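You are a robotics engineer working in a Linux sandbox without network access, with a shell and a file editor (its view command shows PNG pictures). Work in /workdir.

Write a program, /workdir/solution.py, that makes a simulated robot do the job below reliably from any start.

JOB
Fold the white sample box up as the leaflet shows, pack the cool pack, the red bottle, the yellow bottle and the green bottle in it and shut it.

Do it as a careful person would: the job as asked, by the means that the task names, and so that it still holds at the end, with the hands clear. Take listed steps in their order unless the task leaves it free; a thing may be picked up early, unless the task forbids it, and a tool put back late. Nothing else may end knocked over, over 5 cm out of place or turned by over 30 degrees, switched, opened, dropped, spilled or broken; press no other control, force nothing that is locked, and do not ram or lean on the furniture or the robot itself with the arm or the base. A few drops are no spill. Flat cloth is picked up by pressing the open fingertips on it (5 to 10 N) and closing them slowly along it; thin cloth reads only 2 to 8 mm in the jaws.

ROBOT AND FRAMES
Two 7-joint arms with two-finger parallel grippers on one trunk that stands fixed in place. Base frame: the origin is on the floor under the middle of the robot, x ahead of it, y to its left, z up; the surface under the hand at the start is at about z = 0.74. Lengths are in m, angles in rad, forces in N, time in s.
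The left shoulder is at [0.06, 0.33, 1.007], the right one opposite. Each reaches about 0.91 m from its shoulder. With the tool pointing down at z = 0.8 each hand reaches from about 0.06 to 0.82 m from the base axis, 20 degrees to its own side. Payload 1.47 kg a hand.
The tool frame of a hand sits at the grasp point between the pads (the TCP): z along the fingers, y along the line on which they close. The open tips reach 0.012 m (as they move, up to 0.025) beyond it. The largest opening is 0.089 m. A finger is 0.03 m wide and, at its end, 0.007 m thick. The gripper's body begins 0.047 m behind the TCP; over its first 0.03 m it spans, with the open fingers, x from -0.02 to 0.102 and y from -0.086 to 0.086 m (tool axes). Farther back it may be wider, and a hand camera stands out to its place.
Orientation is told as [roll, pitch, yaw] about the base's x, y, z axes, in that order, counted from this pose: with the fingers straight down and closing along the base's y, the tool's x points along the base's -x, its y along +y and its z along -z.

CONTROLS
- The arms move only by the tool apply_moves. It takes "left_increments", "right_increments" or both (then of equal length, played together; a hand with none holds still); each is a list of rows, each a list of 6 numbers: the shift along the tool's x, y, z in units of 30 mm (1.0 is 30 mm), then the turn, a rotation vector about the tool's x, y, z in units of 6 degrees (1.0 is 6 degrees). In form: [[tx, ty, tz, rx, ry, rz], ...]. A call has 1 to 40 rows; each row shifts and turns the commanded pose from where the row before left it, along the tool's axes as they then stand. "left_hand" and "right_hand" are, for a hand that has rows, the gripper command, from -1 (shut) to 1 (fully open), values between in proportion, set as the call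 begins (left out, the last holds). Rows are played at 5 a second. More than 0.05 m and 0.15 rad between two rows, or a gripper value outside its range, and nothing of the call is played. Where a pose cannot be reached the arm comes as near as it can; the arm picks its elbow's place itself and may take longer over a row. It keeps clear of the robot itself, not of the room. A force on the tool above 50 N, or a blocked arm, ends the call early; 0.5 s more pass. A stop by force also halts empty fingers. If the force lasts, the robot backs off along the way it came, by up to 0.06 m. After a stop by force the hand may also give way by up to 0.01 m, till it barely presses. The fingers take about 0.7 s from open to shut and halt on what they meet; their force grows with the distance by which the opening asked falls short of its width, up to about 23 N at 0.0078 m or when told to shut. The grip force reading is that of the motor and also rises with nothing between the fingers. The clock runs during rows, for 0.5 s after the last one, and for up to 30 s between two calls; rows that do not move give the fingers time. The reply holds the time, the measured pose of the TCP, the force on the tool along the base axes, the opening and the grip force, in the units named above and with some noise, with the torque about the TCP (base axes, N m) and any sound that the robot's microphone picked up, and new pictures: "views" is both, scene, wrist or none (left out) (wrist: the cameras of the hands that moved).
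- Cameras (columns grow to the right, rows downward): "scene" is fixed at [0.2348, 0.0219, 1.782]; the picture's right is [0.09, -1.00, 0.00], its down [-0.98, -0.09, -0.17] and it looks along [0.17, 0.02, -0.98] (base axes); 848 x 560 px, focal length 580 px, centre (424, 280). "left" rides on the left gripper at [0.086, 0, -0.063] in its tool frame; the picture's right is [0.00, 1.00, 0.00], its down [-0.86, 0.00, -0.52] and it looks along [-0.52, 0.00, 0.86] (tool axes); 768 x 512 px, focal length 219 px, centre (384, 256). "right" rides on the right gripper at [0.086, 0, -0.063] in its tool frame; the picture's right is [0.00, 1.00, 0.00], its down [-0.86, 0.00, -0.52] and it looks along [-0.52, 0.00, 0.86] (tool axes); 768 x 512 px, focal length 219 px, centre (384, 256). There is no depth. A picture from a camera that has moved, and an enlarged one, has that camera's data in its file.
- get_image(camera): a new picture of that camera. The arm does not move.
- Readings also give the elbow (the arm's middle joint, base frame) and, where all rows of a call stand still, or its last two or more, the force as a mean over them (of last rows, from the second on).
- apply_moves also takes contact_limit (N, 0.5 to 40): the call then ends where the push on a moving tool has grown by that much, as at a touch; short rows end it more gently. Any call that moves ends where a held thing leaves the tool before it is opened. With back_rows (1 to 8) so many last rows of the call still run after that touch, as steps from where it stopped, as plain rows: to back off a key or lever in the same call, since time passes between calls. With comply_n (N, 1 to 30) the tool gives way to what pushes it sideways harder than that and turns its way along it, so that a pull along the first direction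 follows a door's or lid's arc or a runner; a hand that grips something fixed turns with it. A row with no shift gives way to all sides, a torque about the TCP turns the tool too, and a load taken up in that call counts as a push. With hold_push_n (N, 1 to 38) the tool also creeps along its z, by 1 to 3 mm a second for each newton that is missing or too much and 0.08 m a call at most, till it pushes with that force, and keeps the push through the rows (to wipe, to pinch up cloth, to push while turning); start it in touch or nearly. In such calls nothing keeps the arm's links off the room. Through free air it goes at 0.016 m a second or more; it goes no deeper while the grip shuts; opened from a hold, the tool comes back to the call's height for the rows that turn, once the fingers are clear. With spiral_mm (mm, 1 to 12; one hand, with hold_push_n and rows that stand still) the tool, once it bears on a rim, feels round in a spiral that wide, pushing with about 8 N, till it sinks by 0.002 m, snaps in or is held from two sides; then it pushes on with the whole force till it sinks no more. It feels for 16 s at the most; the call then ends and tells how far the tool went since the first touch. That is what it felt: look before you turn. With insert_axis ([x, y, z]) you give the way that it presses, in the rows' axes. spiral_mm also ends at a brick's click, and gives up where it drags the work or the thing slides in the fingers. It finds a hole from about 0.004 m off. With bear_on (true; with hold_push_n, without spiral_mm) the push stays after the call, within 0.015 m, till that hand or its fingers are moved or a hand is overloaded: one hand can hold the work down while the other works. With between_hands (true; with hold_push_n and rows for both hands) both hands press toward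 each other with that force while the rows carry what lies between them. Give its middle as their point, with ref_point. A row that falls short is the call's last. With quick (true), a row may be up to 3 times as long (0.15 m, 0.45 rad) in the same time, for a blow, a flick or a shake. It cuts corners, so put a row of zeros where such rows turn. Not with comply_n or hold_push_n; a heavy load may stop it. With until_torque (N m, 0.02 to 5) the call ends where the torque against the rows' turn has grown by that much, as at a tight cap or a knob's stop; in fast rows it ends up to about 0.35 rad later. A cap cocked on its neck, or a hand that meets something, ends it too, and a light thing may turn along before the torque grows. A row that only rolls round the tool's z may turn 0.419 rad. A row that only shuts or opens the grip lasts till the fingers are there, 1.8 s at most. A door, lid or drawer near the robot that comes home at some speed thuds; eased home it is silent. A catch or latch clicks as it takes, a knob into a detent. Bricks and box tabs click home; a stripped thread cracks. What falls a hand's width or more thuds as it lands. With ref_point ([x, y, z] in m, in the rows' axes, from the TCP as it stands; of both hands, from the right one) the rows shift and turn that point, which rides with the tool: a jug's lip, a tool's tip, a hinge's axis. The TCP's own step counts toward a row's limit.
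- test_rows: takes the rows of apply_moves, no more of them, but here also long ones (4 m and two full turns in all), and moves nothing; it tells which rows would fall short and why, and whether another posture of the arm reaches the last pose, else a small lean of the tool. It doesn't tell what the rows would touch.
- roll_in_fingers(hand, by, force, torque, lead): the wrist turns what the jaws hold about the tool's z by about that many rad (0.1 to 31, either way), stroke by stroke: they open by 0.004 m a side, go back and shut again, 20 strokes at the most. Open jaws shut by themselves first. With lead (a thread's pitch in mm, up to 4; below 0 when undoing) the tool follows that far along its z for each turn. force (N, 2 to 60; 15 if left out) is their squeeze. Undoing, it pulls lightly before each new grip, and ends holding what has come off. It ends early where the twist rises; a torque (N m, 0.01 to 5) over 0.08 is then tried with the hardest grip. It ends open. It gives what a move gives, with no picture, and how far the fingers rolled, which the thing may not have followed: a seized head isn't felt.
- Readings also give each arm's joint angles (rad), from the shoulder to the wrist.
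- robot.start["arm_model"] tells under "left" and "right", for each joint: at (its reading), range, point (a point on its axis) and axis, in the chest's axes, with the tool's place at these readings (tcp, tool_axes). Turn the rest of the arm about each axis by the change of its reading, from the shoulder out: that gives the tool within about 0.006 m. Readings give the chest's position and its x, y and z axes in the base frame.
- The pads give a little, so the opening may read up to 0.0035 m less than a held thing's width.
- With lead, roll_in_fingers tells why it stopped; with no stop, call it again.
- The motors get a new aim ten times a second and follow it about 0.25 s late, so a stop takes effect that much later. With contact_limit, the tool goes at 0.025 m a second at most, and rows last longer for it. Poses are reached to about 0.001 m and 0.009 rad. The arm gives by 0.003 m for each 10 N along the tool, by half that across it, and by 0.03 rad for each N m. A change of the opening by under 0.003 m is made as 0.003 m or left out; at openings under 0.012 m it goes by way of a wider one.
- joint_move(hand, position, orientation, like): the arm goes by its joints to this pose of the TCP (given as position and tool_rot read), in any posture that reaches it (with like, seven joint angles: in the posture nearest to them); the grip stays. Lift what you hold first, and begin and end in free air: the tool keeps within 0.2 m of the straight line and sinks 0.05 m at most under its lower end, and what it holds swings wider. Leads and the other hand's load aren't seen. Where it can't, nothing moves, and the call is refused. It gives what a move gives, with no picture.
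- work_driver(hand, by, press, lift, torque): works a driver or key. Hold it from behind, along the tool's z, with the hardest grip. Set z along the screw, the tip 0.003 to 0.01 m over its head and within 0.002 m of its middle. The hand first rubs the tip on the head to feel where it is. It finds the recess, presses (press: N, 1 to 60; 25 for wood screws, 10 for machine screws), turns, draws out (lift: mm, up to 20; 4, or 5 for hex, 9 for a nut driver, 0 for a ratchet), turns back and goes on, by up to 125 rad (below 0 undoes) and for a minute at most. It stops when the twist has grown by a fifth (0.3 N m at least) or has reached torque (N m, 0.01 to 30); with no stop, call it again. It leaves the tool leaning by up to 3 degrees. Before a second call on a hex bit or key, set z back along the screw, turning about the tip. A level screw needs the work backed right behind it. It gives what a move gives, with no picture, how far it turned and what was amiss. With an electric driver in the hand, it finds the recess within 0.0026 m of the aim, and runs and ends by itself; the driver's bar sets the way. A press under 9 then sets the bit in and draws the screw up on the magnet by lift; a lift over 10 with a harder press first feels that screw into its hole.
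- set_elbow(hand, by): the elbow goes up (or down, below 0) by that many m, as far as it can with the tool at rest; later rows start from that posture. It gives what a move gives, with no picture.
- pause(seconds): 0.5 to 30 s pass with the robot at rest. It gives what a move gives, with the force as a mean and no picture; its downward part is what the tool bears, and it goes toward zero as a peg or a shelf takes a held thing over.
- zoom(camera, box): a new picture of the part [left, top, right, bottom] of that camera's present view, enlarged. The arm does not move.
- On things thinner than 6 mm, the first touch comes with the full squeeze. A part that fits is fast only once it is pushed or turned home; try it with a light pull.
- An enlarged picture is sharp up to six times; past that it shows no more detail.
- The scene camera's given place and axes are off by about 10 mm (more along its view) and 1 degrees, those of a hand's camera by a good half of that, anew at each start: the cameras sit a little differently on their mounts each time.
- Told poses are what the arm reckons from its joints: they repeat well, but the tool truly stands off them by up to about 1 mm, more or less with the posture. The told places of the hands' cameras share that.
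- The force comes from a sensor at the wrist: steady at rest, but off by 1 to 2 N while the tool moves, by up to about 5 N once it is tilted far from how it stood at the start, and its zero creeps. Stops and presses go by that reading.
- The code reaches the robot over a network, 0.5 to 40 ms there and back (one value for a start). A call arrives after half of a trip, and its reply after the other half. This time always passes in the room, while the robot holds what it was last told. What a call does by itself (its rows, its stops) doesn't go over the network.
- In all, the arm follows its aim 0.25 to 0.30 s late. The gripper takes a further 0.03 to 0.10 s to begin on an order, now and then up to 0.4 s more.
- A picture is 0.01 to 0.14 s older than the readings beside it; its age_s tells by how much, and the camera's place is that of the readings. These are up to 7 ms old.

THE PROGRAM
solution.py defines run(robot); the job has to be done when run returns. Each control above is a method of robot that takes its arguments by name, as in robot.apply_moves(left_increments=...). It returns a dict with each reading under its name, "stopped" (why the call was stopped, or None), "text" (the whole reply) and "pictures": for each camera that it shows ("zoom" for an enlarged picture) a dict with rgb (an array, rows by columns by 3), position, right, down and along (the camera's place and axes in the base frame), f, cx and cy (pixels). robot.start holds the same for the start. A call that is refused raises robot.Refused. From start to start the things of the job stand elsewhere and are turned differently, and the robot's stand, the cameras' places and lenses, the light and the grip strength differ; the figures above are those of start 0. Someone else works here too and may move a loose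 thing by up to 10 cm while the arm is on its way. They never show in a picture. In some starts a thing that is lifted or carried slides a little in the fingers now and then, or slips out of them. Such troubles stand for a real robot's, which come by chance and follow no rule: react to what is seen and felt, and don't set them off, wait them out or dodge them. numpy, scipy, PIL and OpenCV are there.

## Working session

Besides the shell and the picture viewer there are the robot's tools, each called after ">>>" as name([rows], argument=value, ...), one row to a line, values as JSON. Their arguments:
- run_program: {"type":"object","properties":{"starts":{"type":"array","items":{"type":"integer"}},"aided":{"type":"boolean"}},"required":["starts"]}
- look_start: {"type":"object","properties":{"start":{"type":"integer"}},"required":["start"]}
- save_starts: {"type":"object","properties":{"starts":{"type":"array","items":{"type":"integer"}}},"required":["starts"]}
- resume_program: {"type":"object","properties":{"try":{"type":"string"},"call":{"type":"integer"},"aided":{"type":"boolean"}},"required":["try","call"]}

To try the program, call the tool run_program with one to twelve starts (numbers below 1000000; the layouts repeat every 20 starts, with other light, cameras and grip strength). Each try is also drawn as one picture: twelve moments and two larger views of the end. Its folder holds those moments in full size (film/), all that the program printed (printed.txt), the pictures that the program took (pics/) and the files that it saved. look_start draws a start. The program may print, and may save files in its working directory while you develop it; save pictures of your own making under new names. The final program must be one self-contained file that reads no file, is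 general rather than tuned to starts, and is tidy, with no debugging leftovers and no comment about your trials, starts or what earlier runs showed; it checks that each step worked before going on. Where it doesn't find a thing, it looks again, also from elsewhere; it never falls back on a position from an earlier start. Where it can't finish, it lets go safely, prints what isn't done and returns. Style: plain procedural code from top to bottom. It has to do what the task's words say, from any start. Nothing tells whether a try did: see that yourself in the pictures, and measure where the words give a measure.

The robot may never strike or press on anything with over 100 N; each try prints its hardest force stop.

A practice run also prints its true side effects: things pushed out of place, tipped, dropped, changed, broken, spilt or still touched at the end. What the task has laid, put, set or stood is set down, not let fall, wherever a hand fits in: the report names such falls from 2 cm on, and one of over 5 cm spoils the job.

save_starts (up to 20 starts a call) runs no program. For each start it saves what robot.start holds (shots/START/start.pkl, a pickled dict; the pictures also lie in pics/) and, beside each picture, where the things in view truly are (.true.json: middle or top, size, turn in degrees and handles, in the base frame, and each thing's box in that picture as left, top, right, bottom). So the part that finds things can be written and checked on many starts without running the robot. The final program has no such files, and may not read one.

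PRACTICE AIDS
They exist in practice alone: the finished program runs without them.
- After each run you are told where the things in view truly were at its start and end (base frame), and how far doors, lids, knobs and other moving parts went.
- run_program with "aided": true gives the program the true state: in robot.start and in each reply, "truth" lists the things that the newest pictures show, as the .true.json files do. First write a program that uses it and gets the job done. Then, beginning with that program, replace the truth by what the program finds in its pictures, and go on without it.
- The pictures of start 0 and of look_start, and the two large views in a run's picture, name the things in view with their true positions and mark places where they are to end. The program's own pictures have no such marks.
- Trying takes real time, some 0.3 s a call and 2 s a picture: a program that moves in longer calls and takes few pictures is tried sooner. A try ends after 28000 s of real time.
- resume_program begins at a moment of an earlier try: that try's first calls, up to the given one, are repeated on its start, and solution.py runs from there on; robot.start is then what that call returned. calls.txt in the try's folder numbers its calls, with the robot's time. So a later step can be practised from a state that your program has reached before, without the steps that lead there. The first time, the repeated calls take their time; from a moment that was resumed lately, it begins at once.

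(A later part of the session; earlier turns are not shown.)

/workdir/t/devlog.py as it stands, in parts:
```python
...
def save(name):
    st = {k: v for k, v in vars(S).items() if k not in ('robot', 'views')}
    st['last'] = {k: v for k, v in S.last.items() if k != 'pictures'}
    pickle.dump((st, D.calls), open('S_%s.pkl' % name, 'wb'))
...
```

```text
truly, at the end (base frame, m): white sample box wall top middle [0.288, 0.224, 0.785], turned to 84.1 degrees (shut 90.0, open 0.0); white sample box lid middle [0.361, 0.222, 0.785], turned to 92.7 degrees (shut 90.0, open 0.0); white sample box lid flap middle [0.297, 0.224, 0.768], turned to 86.7 degrees (shut 90.0, open 0.0); white sample box inner wall middle [0.292, 0.224, 0.764], turned to 94.9 degrees (shut 90.0, open 0.0); white sample box front wall middle [0.285, 0.224, 0.763], turned to 89.3 degrees (shut 90.0, open 0.0); white sample box right lid wing middle [0.356, 0.129, 0.769], turned to 87.3 degrees (shut 90.0, open 0.0); white sample box right side middle [0.352, 0.125, 0.763], turned to 89.3 degrees (shut 90.0, open 0.0); white sample box left lid wing middle [0.361, 0.315, 0.769], turned to 87.2 degrees (shut 90.0, open 0.0); white sample box left side middle [0.357, 0.319, 0.763], turned to 89.0 degrees (shut 90.0, open 0.0); white sample box back wall middle [0.424, 0.22, 0.763], turned to 87.0 degrees (shut 90.0, open 0.0); white sample box left back ear middle [0.422, 0.293, 0.763], turned to 89.4 degrees (shut 90.0, open 0.0); white sample board middle [0.446, -0.135, 0.744], turned -127.0 degrees
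truly, parts that move: white sample box inner wall turns from 90 (shut) to 0 (open) degrees: 0 at the start, 0 to 102.9 on the way, 94.9 at the end; white sample box wall top turns from 90 (shut) to 0 (open) degrees: -0 at the start, -0 to 97.2 on the way, 84.1 at the end; white sample box front wall turns from 90 (shut) to 0 (open) degrees: -0 at the start, -0 to 91.6 on the way, 89.3 at the end; white sample box left front ear turns from 90 (shut) to 0 (open) degrees: -0 at the start, -26 to 168.9 on the way, 89.5 at the end; white sample box right front ear turns from 90 (shut) to 0 (open) degrees: -0 at the start, -10 to 166.5 on the way, 89.5 at the end; white sample box left side turns from 90 (shut) to 0 (open) degrees: 0 at the start, 0 to 146.2 on the way, 89 at the end; white sample box right side turns from 90 (shut) to 0 (open) degrees: 0 at the start, 0 to 139.6 on the way, 89.3 at the end; white sample box back wall turns from 90 (shut) to 0 (open) degrees: -0 at the start, -0.2 to 88.5 on the way, 87 at the end
The box is folded, packed and shut.

start 408: the program ran to its end; ended at 760 s after 389 calls; force stops 0; side effects: none; picture: runs/083_start408/film.png
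truly, at the start (base frame, m): white sample box middle [0.495, 0.306, 0.741], turned -20.0 degrees; cool pack middle [0.424, -0.1, 0.758], turned 134.0 degrees; white sample box inside top [0.496, 0.308, 0.743], turned -20.0 degrees; red bottle middle [0.546, -0.141, 0.763], turned 134.0 degrees; yellow bottle middle [0.503, -0.182, 0.763], turned 134.0 degrees; green bottle middle [0.459, -0.223, 0.763], turned 134.0 degrees; white sample board middle [0.466, -0.143, 0.744], turned 134.0 degrees; white sample box left front ear middle [0.353, 0.258, 0.741], turned to -0.0 degrees (shut 90.0, open 0.0); white sample box front wall middle [0.465, 0.221, 0.741], turned to -0.0 degrees (shut 90.0, open 0.0); white sample box wall top middle [0.456, 0.197, 0.741], turned to -0.0 degrees (shut 90.0, open 0.0); white sample box inner wall middle [0.448, 0.174, 0.741], turned to 0.0 degrees (shut 90.0, open 0.0); white sample box left side middle [0.384, 0.346, 0.741], turned to 0.0 degrees (shut 90.0, open 0.0); white sample box right front ear middle [0.575, 0.179, 0.741], turned to -0.0 degrees (shut 90.0, open 0.0); white sample box left back ear middle [0.414, 0.431, 0.741], turned to 0.0 degrees (shut 90.0, open 0.0); white sample box back wall middle [0.525, 0.392, 0.741], turned to -0.0 degrees (shut 90.0, open 0.0); white sample box right side middle [0.606, 0.267, 0.741], turned to 0.0 degrees (shut 90.0, open 0.0)
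truly, at the end (base frame, m): white sample box wall top middle [0.342, 0.241, 0.785], turned to 87.6 degrees (shut 90.0, open 0.0); white sample box lid middle [0.415, 0.239, 0.785], turned to 92.8 degrees (shut 90.0, open 0.0); white sample box lid flap middle [0.35, 0.241, 0.768], turned to 86.5 degrees (shut 90.0, open 0.0); white sample box inner wall middle [0.346, 0.241, 0.764], turned to 91.4 degrees (shut 90.0, open 0.0); white sample box front wall middle [0.339, 0.241, 0.763], turned to 89.3 degrees (shut 90.0, open 0.0); white sample box right lid wing middle [0.41, 0.146, 0.769], turned to 87.3 degrees (shut 90.0, open 0.0); white sample box right side middle [0.406, 0.142, 0.763], turned to 89.1 degrees (shut 90.0, open 0.0); white sample box left lid wing middle [0.415, 0.332, 0.769], turned to 87.3 degrees (shut 90.0, open 0.0); white sample box left side middle [0.41, 0.336, 0.763], turned to 89.0 degrees (shut 90.0, open 0.0); white sample box back wall middle [0.478, 0.238, 0.763], turned to 87.0 degrees (shut 90.0, open 0.0); white sample box left back ear middle [0.476, 0.31, 0.763], turned to 89.3 degrees (shut 90.0, open 0.0); white sample board middle [0.466, -0.143, 0.744], turned 134.0 degrees
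truly, parts that move: white sample box left front ear turns from 90 (shut) to 0 (open) degrees: -0 at the start, -17.7 to 167.9 on the way, 89.5 at the end; white sample box front wall turns from 90 (shut) to 0 (open) degrees: -0 at the start, -0 to 91.7 on the way, 89.3 at the end; white sample box wall top turns from 90 (shut) to 0 (open) degrees: -0 at the start, -0 to 97.8 on the way, 87.6 at the end; white sample box inner wall turns from 90 (shut) to 0 (open) degrees: 0 at the start, 0 to 108.4 on the way, 91.4 at the end; white sample box left side turns from 90 (shut) to 0 (open) degrees: 0 at the start, 0 to 142.9 on the way, 89 at the end; white sample box right front ear turns from 90 (shut) to 0 (open) degrees: -0 at the start, -11.2 to 168.7 on the way, 89.5 at the end; white sample box left back ear turns from 90 (shut) to 0 (open) degrees: 0 at the start, -17.7 to 172 on the way, 89.3 at the end; white sample box back wall turns from 90 (shut) to 0 (open) degrees: -0 at the start, -0.2 to 90.6 on the way, 87 at the end
The box is folded, packed and shut.

start 410: the program ran to its end; ended at 755 s after 396 calls; force stops 0; side effects: none; picture: runs/083_start410/film.png
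truly, at the start (base frame, m): white sample box middle [0.419, 0.331, 0.741], turned -102.0 degrees; cool pack middle [0.487, -0.048, 0.758], turned 77.0 degrees; white sample box inside top [0.42, 0.331, 0.743], turned -102.0 degrees; red bottle middle [0.519, -0.172, 0.763], turned 77.0 degrees; yellow bottle middle [0.461, -0.158, 0.763], turned 77.0 degrees; green bottle middle [0.403, -0.145, 0.763], turned 77.0 degrees; white sample board middle [0.473, -0.106, 0.744], turned 77.0 degrees; white sample box right side middle [0.393, 0.216, 0.741], turned to 0.0 degrees (shut 90.0, open 0.0); white sample box right back ear middle [0.481, 0.197, 0.741], turned to 0.0 degrees (shut 90.0, open 0.0); box leaflet middle [0.817, -0.087, 0.873], turned -84.0 degrees; white sample box right front ear middle [0.303, 0.236, 0.741], turned to -0.0 degrees (shut 90.0, open 0.0); white sample box back wall middle [0.507, 0.312, 0.741], turned to -0.0 degrees (shut 90.0, open 0.0); white sample box right lid wing middle [0.57, 0.187, 0.741], turned to 0.0 degrees (shut 90.0, open 0.0); white sample box front wall middle [0.33, 0.351, 0.741], turned to -0.0 degrees (shut 90.0, open 0.0); white sample box lid middle [0.591, 0.293, 0.741], turned to 0.0 degrees (shut 90.0, open 0.0); white sample box wall top middle [0.306, 0.356, 0.741], turned to -0.0 degrees (shut 90.0, open 0.0)
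truly, at the end (base frame, m): white sample box wall top middle [0.352, 0.227, 0.785], turned to 82.7 degrees (shut 90.0, open 0.0); white sample box lid middle [0.426, 0.226, 0.785], turned to 92.5 degrees (shut 90.0, open 0.0); white sample box lid flap middle [0.361, 0.227, 0.768], turned to 86.9 degrees (shut 90.0, open 0.0); white sample box inner wall middle [0.356, 0.227, 0.764], turned to 96.3 degrees (shut 90.0, open 0.0); white sample box front wall middle [0.349, 0.227, 0.763], turned to 89.3 degrees (shut 90.0, open 0.0); white sample box right lid wing middle [0.422, 0.134, 0.769], turned to 87.2 degrees (shut 90.0, open 0.0); white sample box left lid wing middle [0.424, 0.319, 0.769], turned to 87.2 degrees (shut 90.0, open 0.0); white sample box right side middle [0.417, 0.13, 0.763], turned to 89.0 degrees (shut 90.0, open 0.0); white sample box left side middle [0.42, 0.323, 0.763], turned to 89.0 degrees (shut 90.0, open 0.0); white sample box back wall middle [0.489, 0.226, 0.763], turned to 87.0 degrees (shut 90.0, open 0.0); white sample box left back ear middle [0.485, 0.298, 0.763], turned to 89.5 degrees (shut 90.0, open 0.0); white sample board middle [0.473, -0.106, 0.744], turned 77.0 degrees
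truly, parts that move: white sample box right side turns from 90 (shut) to 0 (open) degrees: 0 at the start, 0 to 139.7 on the way, 89 at the end; white sample box right back ear turns from 90 (shut) to 0 (open) degrees: 0 at the start, -10.2 to 172 on the way, 90.3 at the end; white sample box right front ear turns from 90 (shut) to 0 (open) degrees: -0 at the start, -10.3 to 168.9 on the way, 89.5 at the end; white sample box back wall turns from 90 (shut) to 0 (open) degrees: -0 at the start, -0.4 to 90.2 on the way, 87 at the end; white sample box right lid wing turns from 90 (shut) to 0 (open) degrees: 0 at the start, 0 to 105.2 on the way, 87.2 at the end; white sample box front wall turns from 90 (shut) to 0 (open) degrees: -0 at the start, -0 to 91.7 on the way, 89.3 at the end; white sample box lid turns from 90 (shut) to 0 (open) degrees: 0 at the start, -0.1 to 92.5 on the way, 92.5 at the end; white sample box wall top turns from 90 (shut) to 0 (open) degrees: -0 at the start, -0 to 96.3 on the way, 82.7 at the end
The box is folded, packed and shut.

start 411: the program ran to its end; ended at 975 s after 432 calls; force stops 0; side effects: none; picture: runs/083_start411/film.png
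truly, at the start (base frame, m): white sample box middle [0.457, 0.276, 0.741], turned 39.0 degrees; cool pack middle [0.375, 0.003, 0.758], turned 177.0 degrees; white sample box inside top [0.456, 0.278, 0.743], turned 39.0 degrees; red bottle middle [0.491, 0.058, 0.763], turned 177.0 degrees; yellow bottle middle [0.488, -0.002, 0.763], turned 177.0 degrees; green bottle middle [0.485, -0.062, 0.763], turned 177.0 degrees; white sample board middle [0.435, 0.0, 0.744], turned 177.0 degrees; white sample box right back ear middle [0.491, 0.421, 0.741], turned to 0.0 degrees (shut 90.0, open 0.0); white sample box right side middle [0.548, 0.351, 0.741], turned to 0.0 degrees (shut 90.0, open 0.0); white sample box back wall middle [0.4, 0.347, 0.741], turned to -0.0 degrees (shut 90.0, open 0.0); white sample box right lid wing middle [0.427, 0.483, 0.741], turned to 0.0 degrees (shut 90.0, open 0.0); white sample box lid middle [0.345, 0.413, 0.741], turned to -0.0 degrees (shut 90.0, open 0.0); white sample box right front ear middle [0.607, 0.28, 0.741], turned to -0.0 degrees (shut 90.0, open 0.0); white sample box front wall middle [0.515, 0.206, 0.741], turned to -0.0 degrees (shut 90.0, open 0.0); white sample box wall top middle [0.531, 0.187, 0.741], turned to -0.0 degrees (shut 90.0, open 0.0); white sample box left back ear middle [0.309, 0.271, 0.741], turned to 0.0 degrees (shut 90.0, open 0.0)
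truly, at the end (base frame, m): white sample box wall top middle [0.33, 0.253, 0.785], turned to 84.6 degrees (shut 90.0, open 0.0); white sample box lid middle [0.403, 0.252, 0.785], turned to 92.8 degrees (shut 90.0, open 0.0); white sample box lid flap middle [0.339, 0.253, 0.768], turned to 86.6 degrees (shut 90.0, open 0.0); white sample box inner wall middle [0.334, 0.253, 0.764], turned to 94.4 degrees (shut 90.0, open 0.0); white sample box front wall middle [0.327, 0.253, 0.763], turned to 89.3 degrees (shut 90.0, open 0.0); white sample box right lid wing middle [0.4, 0.159, 0.769], turned to 87.3 degrees (shut 90.0, open 0.0); white sample box left lid wing middle [0.402, 0.345, 0.769], turned to 87.3 degrees (shut 90.0, open 0.0); white sample box right side middle [0.395, 0.155, 0.763], turned to 89.0 degrees (shut 90.0, open 0.0); white sample box left side middle [0.397, 0.349, 0.763], turned to 89.0 degrees (shut 90.0, open 0.0); white sample box back wall middle [0.466, 0.251, 0.763], turned to 87.0 degrees (shut 90.0, open 0.0); white sample box left back ear middle [0.463, 0.324, 0.763], turned to 89.4 degrees (shut 90.0, open 0.0); white sample board middle [0.435, 0.0, 0.744], turned 177.0 degrees
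truly, parts that move: white sample box right back ear turns from 90 (shut) to 0 (open) degrees: 0 at the start, -12.6 to 172 on the way, 89.2 at the end; white sample box right side turns from 90 (shut) to 0 (open) degrees: 0 at the start, 0 to 140.9 on the way, 89 at the end; white sample box back wall turns from 90 (shut) to 0 (open) degrees: -0 at the start, -0.3 to 87 on the way, 87 at the end; white sample box right lid wing turns from 90 (shut) to 0 (open) degrees: 0 at the start, -0.1 to 105.2 on the way, 87.3 at the end; white sample box lid turns from 90 (shut) to 0 (open) degrees: -0 at the start, -0.1 to 92.8 on the way, 92.8 at the end; white sample box right front ear turns from 90 (shut) to 0 (open) degrees: -0 at the start, -12.6 to 166.6 on the way, 89.5 at the end; white sample box front wall turns from 90 (shut) to 0 (open) degrees: -0 at the start, -0 to 91.7 on the way, 89.3 at the end; white sample box wall top turns from 90 (shut) to 0 (open) degrees: -0 at the start, -0 to 96.8 on the way, 84.6 at the end
The box is folded, packed and shut.

start 413: the program ran to its end; ended at 764 s after 395 calls; force stops 0; side effects: none; picture: runs/083_start413/film.png
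truly, at the start (base frame, m): white sample box middle [0.38, 0.171, 0.741], turned -113.0 degrees; cool pack middle [0.46, -0.122, 0.758], turned 43.0 degrees; white sample box inside top [0.382, 0.171, 0.743], turned -113.0 degrees; red bottle middle [0.417, -0.243, 0.763], turned 43.0 degrees; yellow bottle middle [0.376, -0.199, 0.763], turned 43.0 degrees; green bottle middle [0.336, -0.155, 0.763], turned 43.0 degrees; white sample board middle [0.416, -0.163, 0.744], turned 43.0 degrees; white sample box right side middle [0.335, 0.062, 0.741], turned to 0.0 degrees (shut 90.0, open 0.0); white sample box back wall middle [0.464, 0.136, 0.741], turned to -0.0 degrees (shut 90.0, open 0.0); white sample box front wall middle [0.297, 0.206, 0.741], turned to -0.0 degrees (shut 90.0, open 0.0); white sample box right back ear middle [0.418, 0.028, 0.741], turned to 0.0 degrees (shut 90.0, open 0.0); white sample box right front ear middle [0.249, 0.098, 0.741], turned to -0.0 degrees (shut 90.0, open 0.0); white sample box wall top middle [0.274, 0.216, 0.741], turned to -0.0 degrees (shut 90.0, open 0.0); white sample box inner wall middle [0.251, 0.225, 0.741], turned to 0.0 degrees (shut 90.0, open 0.0); white sample box left side middle [0.426, 0.28, 0.741], turned to 0.0 degrees (shut 90.0, open 0.0); white sample box lid middle [0.543, 0.104, 0.741], turned to 0.0 degrees (shut 90.0, open 0.0)
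truly, at the end (base frame, m): white sample box wall top middle [0.349, 0.219, 0.785], turned to 86.4 degrees (shut 90.0, open 0.0); white sample box lid middle [0.422, 0.217, 0.785], turned to 92.8 degrees (shut 90.0, open 0.0); white sample box lid flap middle [0.357, 0.219, 0.768], turned to 86.5 degrees (shut 90.0, open 0.0); white sample box inner wall middle [0.353, 0.219, 0.764], turned to 92.6 degrees (shut 90.0, open 0.0); white sample box front wall middle [0.345, 0.219, 0.763], turned to 89.3 degrees (shut 90.0, open 0.0); white sample box right lid wing middle [0.416, 0.124, 0.769], turned to 87.3 degrees (shut 90.0, open 0.0); white sample box right side middle [0.412, 0.12, 0.763], turned to 89.1 degrees (shut 90.0, open 0.0); white sample box left lid wing middle [0.422, 0.31, 0.769], turned to 87.3 degrees (shut 90.0, open 0.0); white sample box left side middle [0.418, 0.314, 0.763], turned to 89.1 degrees (shut 90.0, open 0.0); white sample box back wall middle [0.485, 0.215, 0.763], turned to 87.0 degrees (shut 90.0, open 0.0); white sample box left back ear middle [0.483, 0.288, 0.763], turned to 89.4 degrees (shut 90.0, open 0.0); blue work t-shirt middle [0.605, 0.718, 0.784], its own corners (two of the hem, then the upper outer ends) [[0.699, 0.727, 0.745], [0.594, 0.699, 0.742], [0.685, 0.847, 0.752], [0.674, 0.658, 0.741]], the middle of its top edge [0.494, 0.75, 0.745], 12% lying open; white sample board middle [0.416, -0.163, 0.744], turned 43.0 degrees
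truly, parts that move: white sample box right side turns from 90 (shut) to 0 (open) degrees: 0 at the start, 0 to 140.2 on the way, 89.1 at the end; white sample box back wall turns from 90 (shut) to 0 (open) degrees: -0 at the start, -0.6 to 90.4 on the way, 87 at the end; white sample box front wall turns from 90 (shut) to 0 (open) degrees: -0 at the start, -0 to 91.7 on the way, 89.3 at the end; white sample box right back ear turns from 90 (shut) to 0 (open) degrees: 0 at the start, -11.2 to 172 on the way, 89.2 at the end; white sample box right front ear turns from 90 (shut) to 0 (open) degrees: -0 at the start, -11.2 to 168.6 on the way, 89.5 at the end; white sample box wall top turns from 90 (shut) to 0 (open) degrees: -0 at the start, -0 to 97.5 on the way, 86.4 at the end; white sample box inner wall turns from 90 (shut) to 0 (open) degrees: 0 at the start, 0 to 109.1 on the way, 92.6 at the end; white sample box left side turns from 90 (shut) to 0 (open) degrees: 0 at the start, 0 to 142.6 on the way, 89.1 at the end
The box is folded, packed and shut.

start 414: the program ran to its end; ended at 753 s after 396 calls; force stops 0; side effects: none; picture: runs/083_start414/film.png
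truly, at the start (base frame, m): white sample box middle [0.476, 0.152, 0.741], turned 84.0 degrees; cool pack middle [0.425, -0.122, 0.758], turned 6.0 degrees; white sample box inside top [0.474, 0.153, 0.743], turned 84.0 degrees; red bottle middle [0.318, -0.194, 0.763], turned 6.0 degrees; yellow bottle middle [0.312, -0.134, 0.763], turned 6.0 degrees; green bottle middle [0.305, -0.074, 0.763], turned 6.0 degrees; white sample board middle [0.365, -0.128, 0.744], turned 6.0 degrees; white sample box back wall middle [0.386, 0.163, 0.741], turned to -0.0 degrees (shut 90.0, open 0.0); white sample box left back ear middle [0.373, 0.045, 0.741], turned to 0.0 degrees (shut 90.0, open 0.0); white sample box lid middle [0.301, 0.172, 0.741], turned to 0.0 degrees (shut 90.0, open 0.0); white sample box left lid wing middle [0.286, 0.065, 0.741], turned to 0.0 degrees (shut 90.0, open 0.0); white sample box left side middle [0.463, 0.035, 0.741], turned to 0.0 degrees (shut 90.0, open 0.0); white sample box right back ear middle [0.4, 0.28, 0.741], turned to 0.0 degrees (shut 90.0, open 0.0); white sample box lid flap middle [0.22, 0.181, 0.741], turned to 0.0 degrees (shut 90.0, open 0.0); white sample box right lid wing middle [0.31, 0.28, 0.741], turned to 0.0 degrees (shut 90.0, open 0.0); white sample box right side middle [0.489, 0.27, 0.741], turned to 0.0 degrees (shut 90.0, open 0.0)
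truly, at the end (base frame, m): white sample box wall top middle [0.344, 0.226, 0.785], turned to 84.0 degrees (shut 90.0, open 0.0); white sample box lid middle [0.417, 0.222, 0.785], turned to 92.5 degrees (shut 90.0, open 0.0); white sample box lid flap middle [0.352, 0.225, 0.768], turned to 86.8 degrees (shut 90.0, open 0.0); white sample box inner wall middle [0.348, 0.225, 0.764], turned to 95.0 degrees (shut 90.0, open 0.0); white sample box front wall middle [0.341, 0.226, 0.763], turned to 89.3 degrees (shut 90.0, open 0.0); white sample box right lid wing middle [0.41, 0.13, 0.769], turned to 87.3 degrees (shut 90.0, open 0.0); white sample box left lid wing middle [0.419, 0.315, 0.769], turned to 87.2 degrees (shut 90.0, open 0.0); white sample box right side middle [0.405, 0.126, 0.763], turned to 89.4 degrees (shut 90.0, open 0.0); white sample box left side middle [0.414, 0.319, 0.763], turned to 89.0 degrees (shut 90.0, open 0.0); white sample box back wall middle [0.48, 0.219, 0.763], turned to 87.0 degrees (shut 90.0, open 0.0); white sample box left back ear middle [0.479, 0.292, 0.763], turned to 89.4 degrees (shut 90.0, open 0.0); white sample board middle [0.365, -0.128, 0.744], turned 6.0 degrees; blue work t-shirt middle [0.605, 0.718, 0.784], its own corners (two of the hem, then the upper outer ends) [[0.699, 0.727, 0.745], [0.594, 0.699, 0.742], [0.685, 0.847, 0.752], [0.674, 0.658, 0.741]], the middle of its top edge [0.494, 0.75, 0.745], 12% lying open
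truly, parts that move: white sample box back wall turns from 90 (shut) to 0 (open) degrees: -0 at the start, -0.1 to 88.9 on the way, 87 at the end; white sample box left back ear turns from 90 (shut) to 0 (open) degrees: 0 at the start, -14.1 to 172 on the way, 89.4 at the end; white sample box lid turns from 90 (shut) to 0 (open) degrees: 0 at the start, -0.1 to 92.5 on the way, 92.5 at the end; white sample box left lid wing turns from 90 (shut) to 0 (open) degrees: 0 at the start, -0.7 to 104.5 on the way, 87.2 at the end; white sample box left side turns from 90 (shut) to 0 (open) degrees: 0 at the start, 0 to 141.6 on the way, 89 at the end; white sample box right back ear turns from 90 (shut) to 0 (open) degrees: 0 at the start, -10.3 to 172 on the way, 90 at the end; white sample box lid flap turns from 90 (shut) to 0 (open) degrees: 0 at the start, -0.2 to 107.7 on the way, 86.8 at the end; white sample box right lid wing turns from 90 (shut) to 0 (open) degrees: 0 at the start, -0.3 to 104.1 on the way, 87.3 at the end
The box is folded, packed and shut.

start 418: the program ran to its end; ended at 868 s after 436 calls; force stops 0; side effects: none; picture: runs/083_start418/film.png
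truly, at the start (base frame, m): white sample box middle [0.363, 0.334, 0.741], turned -66.0 degrees; cool pack middle [0.506, -0.062, 0.758], turned -34.0 degrees; white sample box inside top [0.364, 0.335, 0.743], turned -66.0 degrees; red bottle middle [0.379, -0.049, 0.763], turned -34.0 degrees; yellow bottle middle [0.412, 0.001, 0.763], turned -34.0 degrees; green bottle middle [0.446, 0.051, 0.763], turned -34.0 degrees; white sample board middle [0.457, -0.029, 0.744], turned -34.0 degrees; white sample box back wall middle [0.446, 0.371, 0.741], turned to -0.0 degrees (shut 90.0, open 0.0); box leaflet middle [0.78, 0.051, 0.873], turned -103.0 degrees; white sample box left back ear middle [0.398, 0.479, 0.741], turned to 0.0 degrees (shut 90.0, open 0.0); white sample box lid middle [0.524, 0.405, 0.741], turned to 0.0 degrees (shut 90.0, open 0.0); white sample box left side middle [0.316, 0.443, 0.741], turned to 0.0 degrees (shut 90.0, open 0.0); white sample box right back ear middle [0.493, 0.262, 0.741], turned to 0.0 degrees (shut 90.0, open 0.0); white sample box left lid wing middle [0.484, 0.505, 0.741], turned to 0.0 degrees (shut 90.0, open 0.0); white sample box right side middle [0.41, 0.226, 0.741], turned to 0.0 degrees (shut 90.0, open 0.0); white sample box front wall middle [0.28, 0.298, 0.741], turned to -0.0 degrees (shut 90.0, open 0.0)
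truly, at the end (base frame, m): white sample box wall top middle [0.317, 0.255, 0.785], turned to 88.2 degrees (shut 90.0, open 0.0); white sample box lid middle [0.39, 0.251, 0.784], turned to 92.9 degrees (shut 90.0, open 0.0); white sample box lid flap middle [0.325, 0.254, 0.767], turned to 86.4 degrees (shut 90.0, open 0.0); white sample box inner wall middle [0.321, 0.255, 0.764], turned to 90.9 degrees (shut 90.0, open 0.0); white sample box front wall middle [0.314, 0.255, 0.763], turned to 89.3 degrees (shut 90.0, open 0.0); white sample box right lid wing middle [0.383, 0.159, 0.768], turned to 87.4 degrees (shut 90.0, open 0.0); white sample box right side middle [0.378, 0.155, 0.763], turned to 89.5 degrees (shut 90.0, open 0.0); white sample box left lid wing middle [0.392, 0.344, 0.768], turned to 87.3 degrees (shut 90.0, open 0.0); white sample box left side middle [0.388, 0.348, 0.763], turned to 89.1 degrees (shut 90.0, open 0.0); white sample box back wall middle [0.453, 0.248, 0.763], turned to 87.0 degrees (shut 90.0, open 0.0); white sample box left back ear middle [0.452, 0.321, 0.763], turned to 89.3 degrees (shut 90.0, open 0.0); white sample board middle [0.457, -0.029, 0.744], turned -34.0 degrees
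truly, parts that move: white sample box back wall turns from 90 (shut) to 0 (open) degrees: -0 at the start, -0.1 to 89.9 on the way, 87 at the end; white sample box left back ear turns from 90 (shut) to 0 (open) degrees: 0 at the start, -18 to 172 on the way, 89.3 at the end; white sample box lid turns from 90 (shut) to 0 (open) degrees: 0 at the start, -0.1 to 92.9 on the way, 92.9 at the end; white sample box left side turns from 90 (shut) to 0 (open) degrees: 0 at the start, 0 to 143.2 on the way, 89.1 at the end; white sample box right back ear turns from 90 (shut) to 0 (open) degrees: 0 at the start, -12.1 to 172 on the way, 89.3 at the end; white sample box left lid wing turns from 90 (shut) to 0 (open) degrees: 0 at the start, -1.1 to 104.6 on the way, 87.3 at the end; white sample box right side turns from 90 (shut) to 0 (open) degrees: 0 at the start, 0 to 140.5 on the way, 89.5 at the end; white sample box front wall turns from 90 (shut) to 0 (open) degrees: -0 at the start, -0.5 to 91.6 on the way, 89.3 at the end
The box is folded, packed and shut.
```

```bash
cd /workdir && ls runs/083_start400 runs/083_start400/film && cat runs/083_start4*/printed.txt && ls runs/083_start400/pics | tail -30 && cat dev/mont.py && cat src/j_pack.py
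```

```text
runs/083_start400:
calls.txt
film
film.png
pics
printed.txt
solution.py

runs/083_start400/film:
00_0s.png
01_40s.png
02_69s.png
03_106s.png
04_133s.png
05_190s.png
06_237s.png
07_332s.png
08_411s.png
09_574s.png
10_674s.png
11_785s.png
The box is folded, packed and shut.
The box is folded, packed and shut.
The box is folded, packed and shut.
The box is folded, packed and shut.
The box is folded, packed and shut.
The box is folded, packed and shut.
The box is folded, packed and shut.
The box is folded, packed and shut.
The box is folded, packed and shut.
The box is folded, packed and shut.
The box is folded, packed and shut.
The box is folded, packed and shut.
403_right.json
403_right.png
407_right.json
407_right.png
413_right.json
413_right.png
419_right.json
419_right.png
420_right.json
420_right.png
423_left.json
423_left.png
424_right.json
424_right.png
434_left.json
434_left.png
435_right.json
435_right.png
441_left.json
441_left.png
442_right.json
442_right.png
452_left.json
452_left.png
453_right.json
453_right.png
458_left.json
458_left.png
459_right.json
459_right.png
import sys
from PIL import Image
cols=int(sys.argv[1]); w=int(sys.argv[2]); fs=sys.argv[3:]
ims=[Image.open(f).convert('RGB') for f in fs]
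h=int(w*ims[0].height/ims[0].width)
W=Image.new('RGB',(cols*w,h*((len(fs)+cols-1)//cols)))
for i,im in enumerate(ims): W.paste(im.resize((w,h),Image.LANCZOS),((i%cols)*w,(i//cols)*h))
W.save('/tmp/m.png')


# ---------------------------------------------------------------- packing

BOARD = 8


def on_tray(points):
    return (points - (S.box['x'], S.box['y'], 0)) @ box_axes()


def note_items(view, names=ITEMS):
    """Update where these things lie from a view; give the names of those that it shows."""
    seen = {name: thing for name in names for thing in [spot_item(view, name, S.laid.get(name))] if thing}
    for thing in seen.values():
        if thing.at[2] >= 14:
            continue
        if (abs(on_tray(thing.at)[:2]) < (96, 66)).all():
            sight = thing.at + 15 * UP - camera(view)[0]
            thing.at += sight * (CARD - thing.at[2]) / sight[2]
        else:
            thing.at[2] = BOARD if thing.at[2] > 3 else 0
    S.things.update(seen)
    return list(seen)


def look_for(name, near=None):
    spots = [vec(490, -120), box_point(0 * UP), vec(380, -270), vec(630, -100), vec(400, 30), vec(600, -280)]
    for spot in ([] if near is None else [near]) + spots:
        fly('right', lookout('right', spot, 300), OPEN)
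        if name in note_items(snap('right')):
            return
    raise Trouble(f'the {name} is not to be seen')


def footprint(name):
    thing, kind = S.things[name], ITEMS[name]
    corners = vec(kind.length / 2, kind.half[1], 0) * [(1, 1, 0), (1, -1, 0), (-1, 1, 0), (-1, -1, 0)]
    return thing.at + corners @ turn(UP, thing.yaw).T


def holding(hold, side):
    return axes(side * sin(hold.lean) - UP * cos(hold.lean), side)


def grasp(name, hold, height=0):
    """The pose that takes a thing in this hold, or one so high above that."""
    thing = S.things[name]
    side = toward(thing.yaw + 90 * hold.by_ends)
    rot = holding(hold, side * np.sign(side @ hold.side))
    return thing.at + UP * (height + hold.low) - rot[:, 2] * tip_reach(hold.width), rot


def finger_room(name, hold):
    """How far the open fingers stay from the other things, and the whole hand from the box."""
    position, rot = grasp(name, hold)
    fingers = position + np.array([(x, s * (hold.gap / 2 + 3.5), 15) for s in (-1, 1) for x in (-13, 0, 13)]) @ rot.T
    room = [abs((abs(on_tray(fingers)[:, :2]) - (96.5, 65.5)).max(1)).min() - 4]
    for neighbour, thing in S.things.items():
        if neighbour != name:
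            local = (fingers - thing.at) @ turn(UP, thing.yaw)
            room.append((abs(local[:, :2]) - (ITEMS[neighbour].length / 2, ITEMS[neighbour].half[1])).max(1).min())
    rims = placed_rims(S.box)[0]
    room += [np.linalg.norm(rims - position - UP * height - rot @ middle, axis=1).min() - radius for height in (0, 50)
             for middle, radius in ((CAMERA, 20), (vec(0, -55, -35), 12), (vec(0, 55, -35), 12))]
    return min(room) - 3.5


def reachable(name, hold):
    return all(posture_for('right', grasp(name, hold, height)) is not None for height in (0, 55))


def choose_hold(name):
    """A bottle is taken by its ends where there is room, so that it can be laid close to the others.
    In a hold across, the hand leans, so that it reaches the far end of the box."""
    thing, kind = S.things[name], ITEMS[name]
    holds = [SimpleNamespace(by_ends=by_ends, width=width, gap=min(OPEN, width + spare), lean=lean, low=low,
                             side=toward(thing.yaw + 90 * by_ends + flip))
             for by_ends, width, lean, low in ((True, kind.length, 0, 4.5), (False, 2 * kind.half[1], 17, 6.5))
             for spare in (20, 8) for flip in (0, 180) if width < OPEN - 4]
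    holds.sort(key=lambda hold: abs(roll_of('right', grasp(name, hold))) / 40
               - 10 * min(finger_room(name, hold), 2) - 10 * hold.by_ends - hold.gap / 100)
    for hold in holds:
        if reachable(name, hold):
            return hold
    raise Trouble(f'the {name} is out of reach')


def held(hold):
    return -5 < opening('right') - hold.width < 4


def pick(name):
    """Take hold of a thing, once it has been seen to lie still from close by, and give the hold."""
    for count in range(6):
        if name not in S.things:
            look_for(name)
        hold, before = choose_hold(name), S.things[name]
        fly('right', grasp(name, hold, 53), hold.gap)
        view = snap('right')
        if not note_items(view, [name]) and count % 3 < 2:
            look_for(name, before.at)
        elif (np.linalg.norm((S.things[name].at - before.at)[:2]) < 12
              and abs(sin(S.things[name].yaw - before.yaw)) < 0.2 and finger_room(name, hold) > -count):
            break
        else:
            note_items(view)
    else:
        raise Trouble(f'the {name} does not stay in sight')
    go('right', grasp(name, hold, 35), settle=2)
    if not go('right', grasp(name, hold), step=20, settle=2, touch=4):
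        raise Trouble(f'the fingers do not get round the {name}')
    grip('right', 0)
    if not held(hold):
        raise Trouble(f'the {name} is not in the fingers')
    S.load = True
    S.spots.insert(0, S.things[name].at)
    return hold


def carry(name, hold, path):
    if not (go('right', path, step=22, swing=6, settle=1, carrying=True) and held(hold)):
        S.things[name].at = S.aim['right'][0] * (1, 1, 0)
        raise Trouble(f'the {name} slipped out of the fingers')


def release(hold):
    grip('right', hold.width + 6)
    S.load = False
    go('right', shifted('right', UP * 62), step=15)


def lay_aside(name, hold):
    """Lay a bottle that is held across where something lay before, turned so that it can be taken by
    its ends. False if there is no such place."""
    thing = S.things[name]
    for angle, spot in product((0, 30, -30, 60, -60, 90, -90), S.spots):
        S.things[name] = SimpleNamespace(at=spot, yaw=wrap(thing.yaw + angle))
        turned = SimpleNamespace(**{**vars(hold), 'side': turn(UP, angle) @ hold.side})
        if finger_room(name, turned) > 4 and reachable(name, turned):
            next_hold = choose_hold(name)
            if next_hold.by_ends and finger_room(name, next_hold) > 6:
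                carry(name, hold, way_to('right', grasp(name, turned, 35), 62))
                go('right', grasp(name, turned, -2), step=20, settle=2, touch=3, carrying=True)
                release(hold)
                return True
    S.things[name] = thing
    return False


def free_edge(name):
    """Things are packed from left to right: where the room for this one begins."""
    earlier = list(ITEMS)[:list(ITEMS).index(name)]
    return on_tray(footprint(earlier[-1]))[:, 0].max() + 4 if earlier else -77


def put(name, hold):
    """Carry the held thing low, lift it over the side wall with room for it to slide in the fingers,
    and set it down in its place."""
    half, edge = ITEMS[name].half[1], free_edge(name)
    x = min(edge + (0 if hold.by_ends or edge < -70 else 6), 84 - 2 * half) + half
    rot = holding(hold, -EX if hold.by_ends else EY)

    def over(x, height):
        return on_box(vec(x, 2, height + hold.low), rot, hold.width)

    position, taken = S.aim['right']
    stops = [over(135 + half, 48)] if on_tray(position)[0] > 135 + half else []
    stops += [over(110 + half, 66), over(max(x, 70 - half), 66)] if on_tray(position)[0] > 96 else [over(x, 66)]
    stops.append(over(x, 50))
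    carry(name, hold, (vec(*position[:2], max(position[2] + 20, stops[0][0][2])), taken))
    carry(name, hold, way_to('right', stops[0], 0)[1:3] + stops)
    before = S.box
    if track(['right']) and apart(before, S.box) < 8:
        S.box = before
    for x in (x, x + 6):
        carry(name, hold, way_to('right', over(x, 50), 45 if apart(before, S.box) < 8 else 70))
        go('right', over(x, CARD), step=20, settle=2, touch=3, carrying=True)
        if fingertips('right')[2] < CARD + hold.low + 17:
            break
    release(hold)
    yaw = S.things[name].yaw + heading(S.aim['right'][1][:, 0]) - heading(taken[:, 0])
    S.things[name] = S.laid[name] = SimpleNamespace(at=box_point(vec(x, 2, CARD)), yaw=wrap(yaw))


def pack_item(name):
    place_tray()
    aside = on_box(vec(-230, 0, 170), axes(-UP, vec(-1, 1, 0)))
    if distance(S.aim['left'], aside)[0] > 30:
        fly('left', aside, 32, 110)
    hold = pick(name)
    if ITEMS[name].cap and not hold.by_ends and lay_aside(name, hold):
        hold = pick(name)
    put(name, hold)


def look_in(name):
    """Look into the box from above, and around it if this thing is not to be seen from there."""
    travel({'right': on_box(vec(15, -60, 130), axes(vec(0, 0.2, -1), EY))}, 90, {'right': OPEN})
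    if not track(['right']):
        overview(hands=['right'])
    if name not in note_items(snap('right')):
        look_for(name, S.things[name].at if name in S.things else None)


def packed(name, limit=86):
    """Whether a thing lies flat in the box, clear of the lid's wings and flap, and left of limit."""
    if name not in S.things:
        return False
    x, y, z = on_tray(footprint(name)).T
    return z.max() < 12 and -86 < x.min() and x.max() < min(limit, 86) and -55 < y.min() and y.max() < 66


def pack():
    """Pack the things in their order, then put right any that has shifted since."""
    for name in ITEMS:
        limit = free_edge(name) + 2 * ITEMS[name].half[1] + 14
        work(lambda: pack_item(name), lambda: look_in(name), lambda: packed(name, limit), 6)
    for name in ITEMS:
        if not packed(name):
            work(lambda: pack_item(name), lambda: look_in(name), lambda: packed(name))
```

View /workdir/runs/083_start404/film.png

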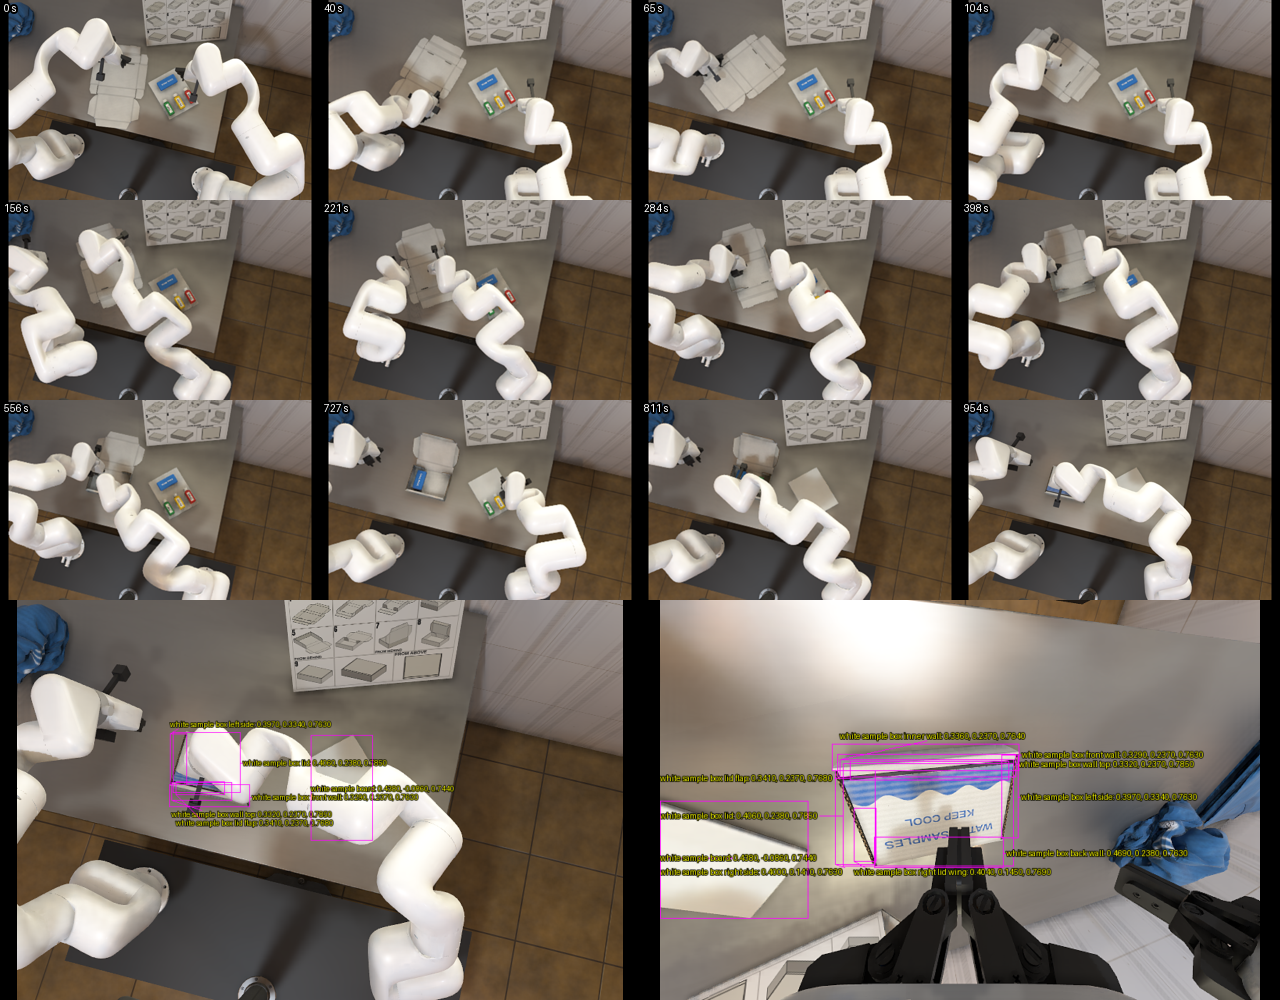

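```bash
cd /workdir && cat > /tmp/last.py <<'P'
import sys,glob,os
from PIL import Image, ImageDraw
run=sys.argv[1]
ims=[]
for d in sorted(glob.glob(f'runs/{run}_start*')):
    fs=sorted(glob.glob(d+'/pics/*.png'), key=lambda f:int(os.path.basename(f).split('_')[0]))
    # longest stretch of right-only pictures = packing; take its last before a left one
    best=(0,0);i=0
    while i<len(fs):
        j=i
        while j<len(fs) and 'left' not in os.path.basename(fs[j]): j+=1
        if j-i>=12: best=(j-i,j-1)
        i=j+1
    f=fs[best[1]]
    im=Image.open(f).convert('RGB').crop((190,130,580,400))
    ImageDraw.Draw(im).text((4,4),d[5:]+' '+os.path.basename(f),fill=(255,0,0))
    ims.append(im)
w,h=ims[0].size
W=Image.new('RGB',(4*w,h*((len(ims)+3)//4)))
for i,im in enumerate(ims): W.paste(im,((i%4)*w,(i//4)*h))
W.save('/tmp/m.png')
P
python3 /tmp/last.py 083
```

```text
(no output)
```

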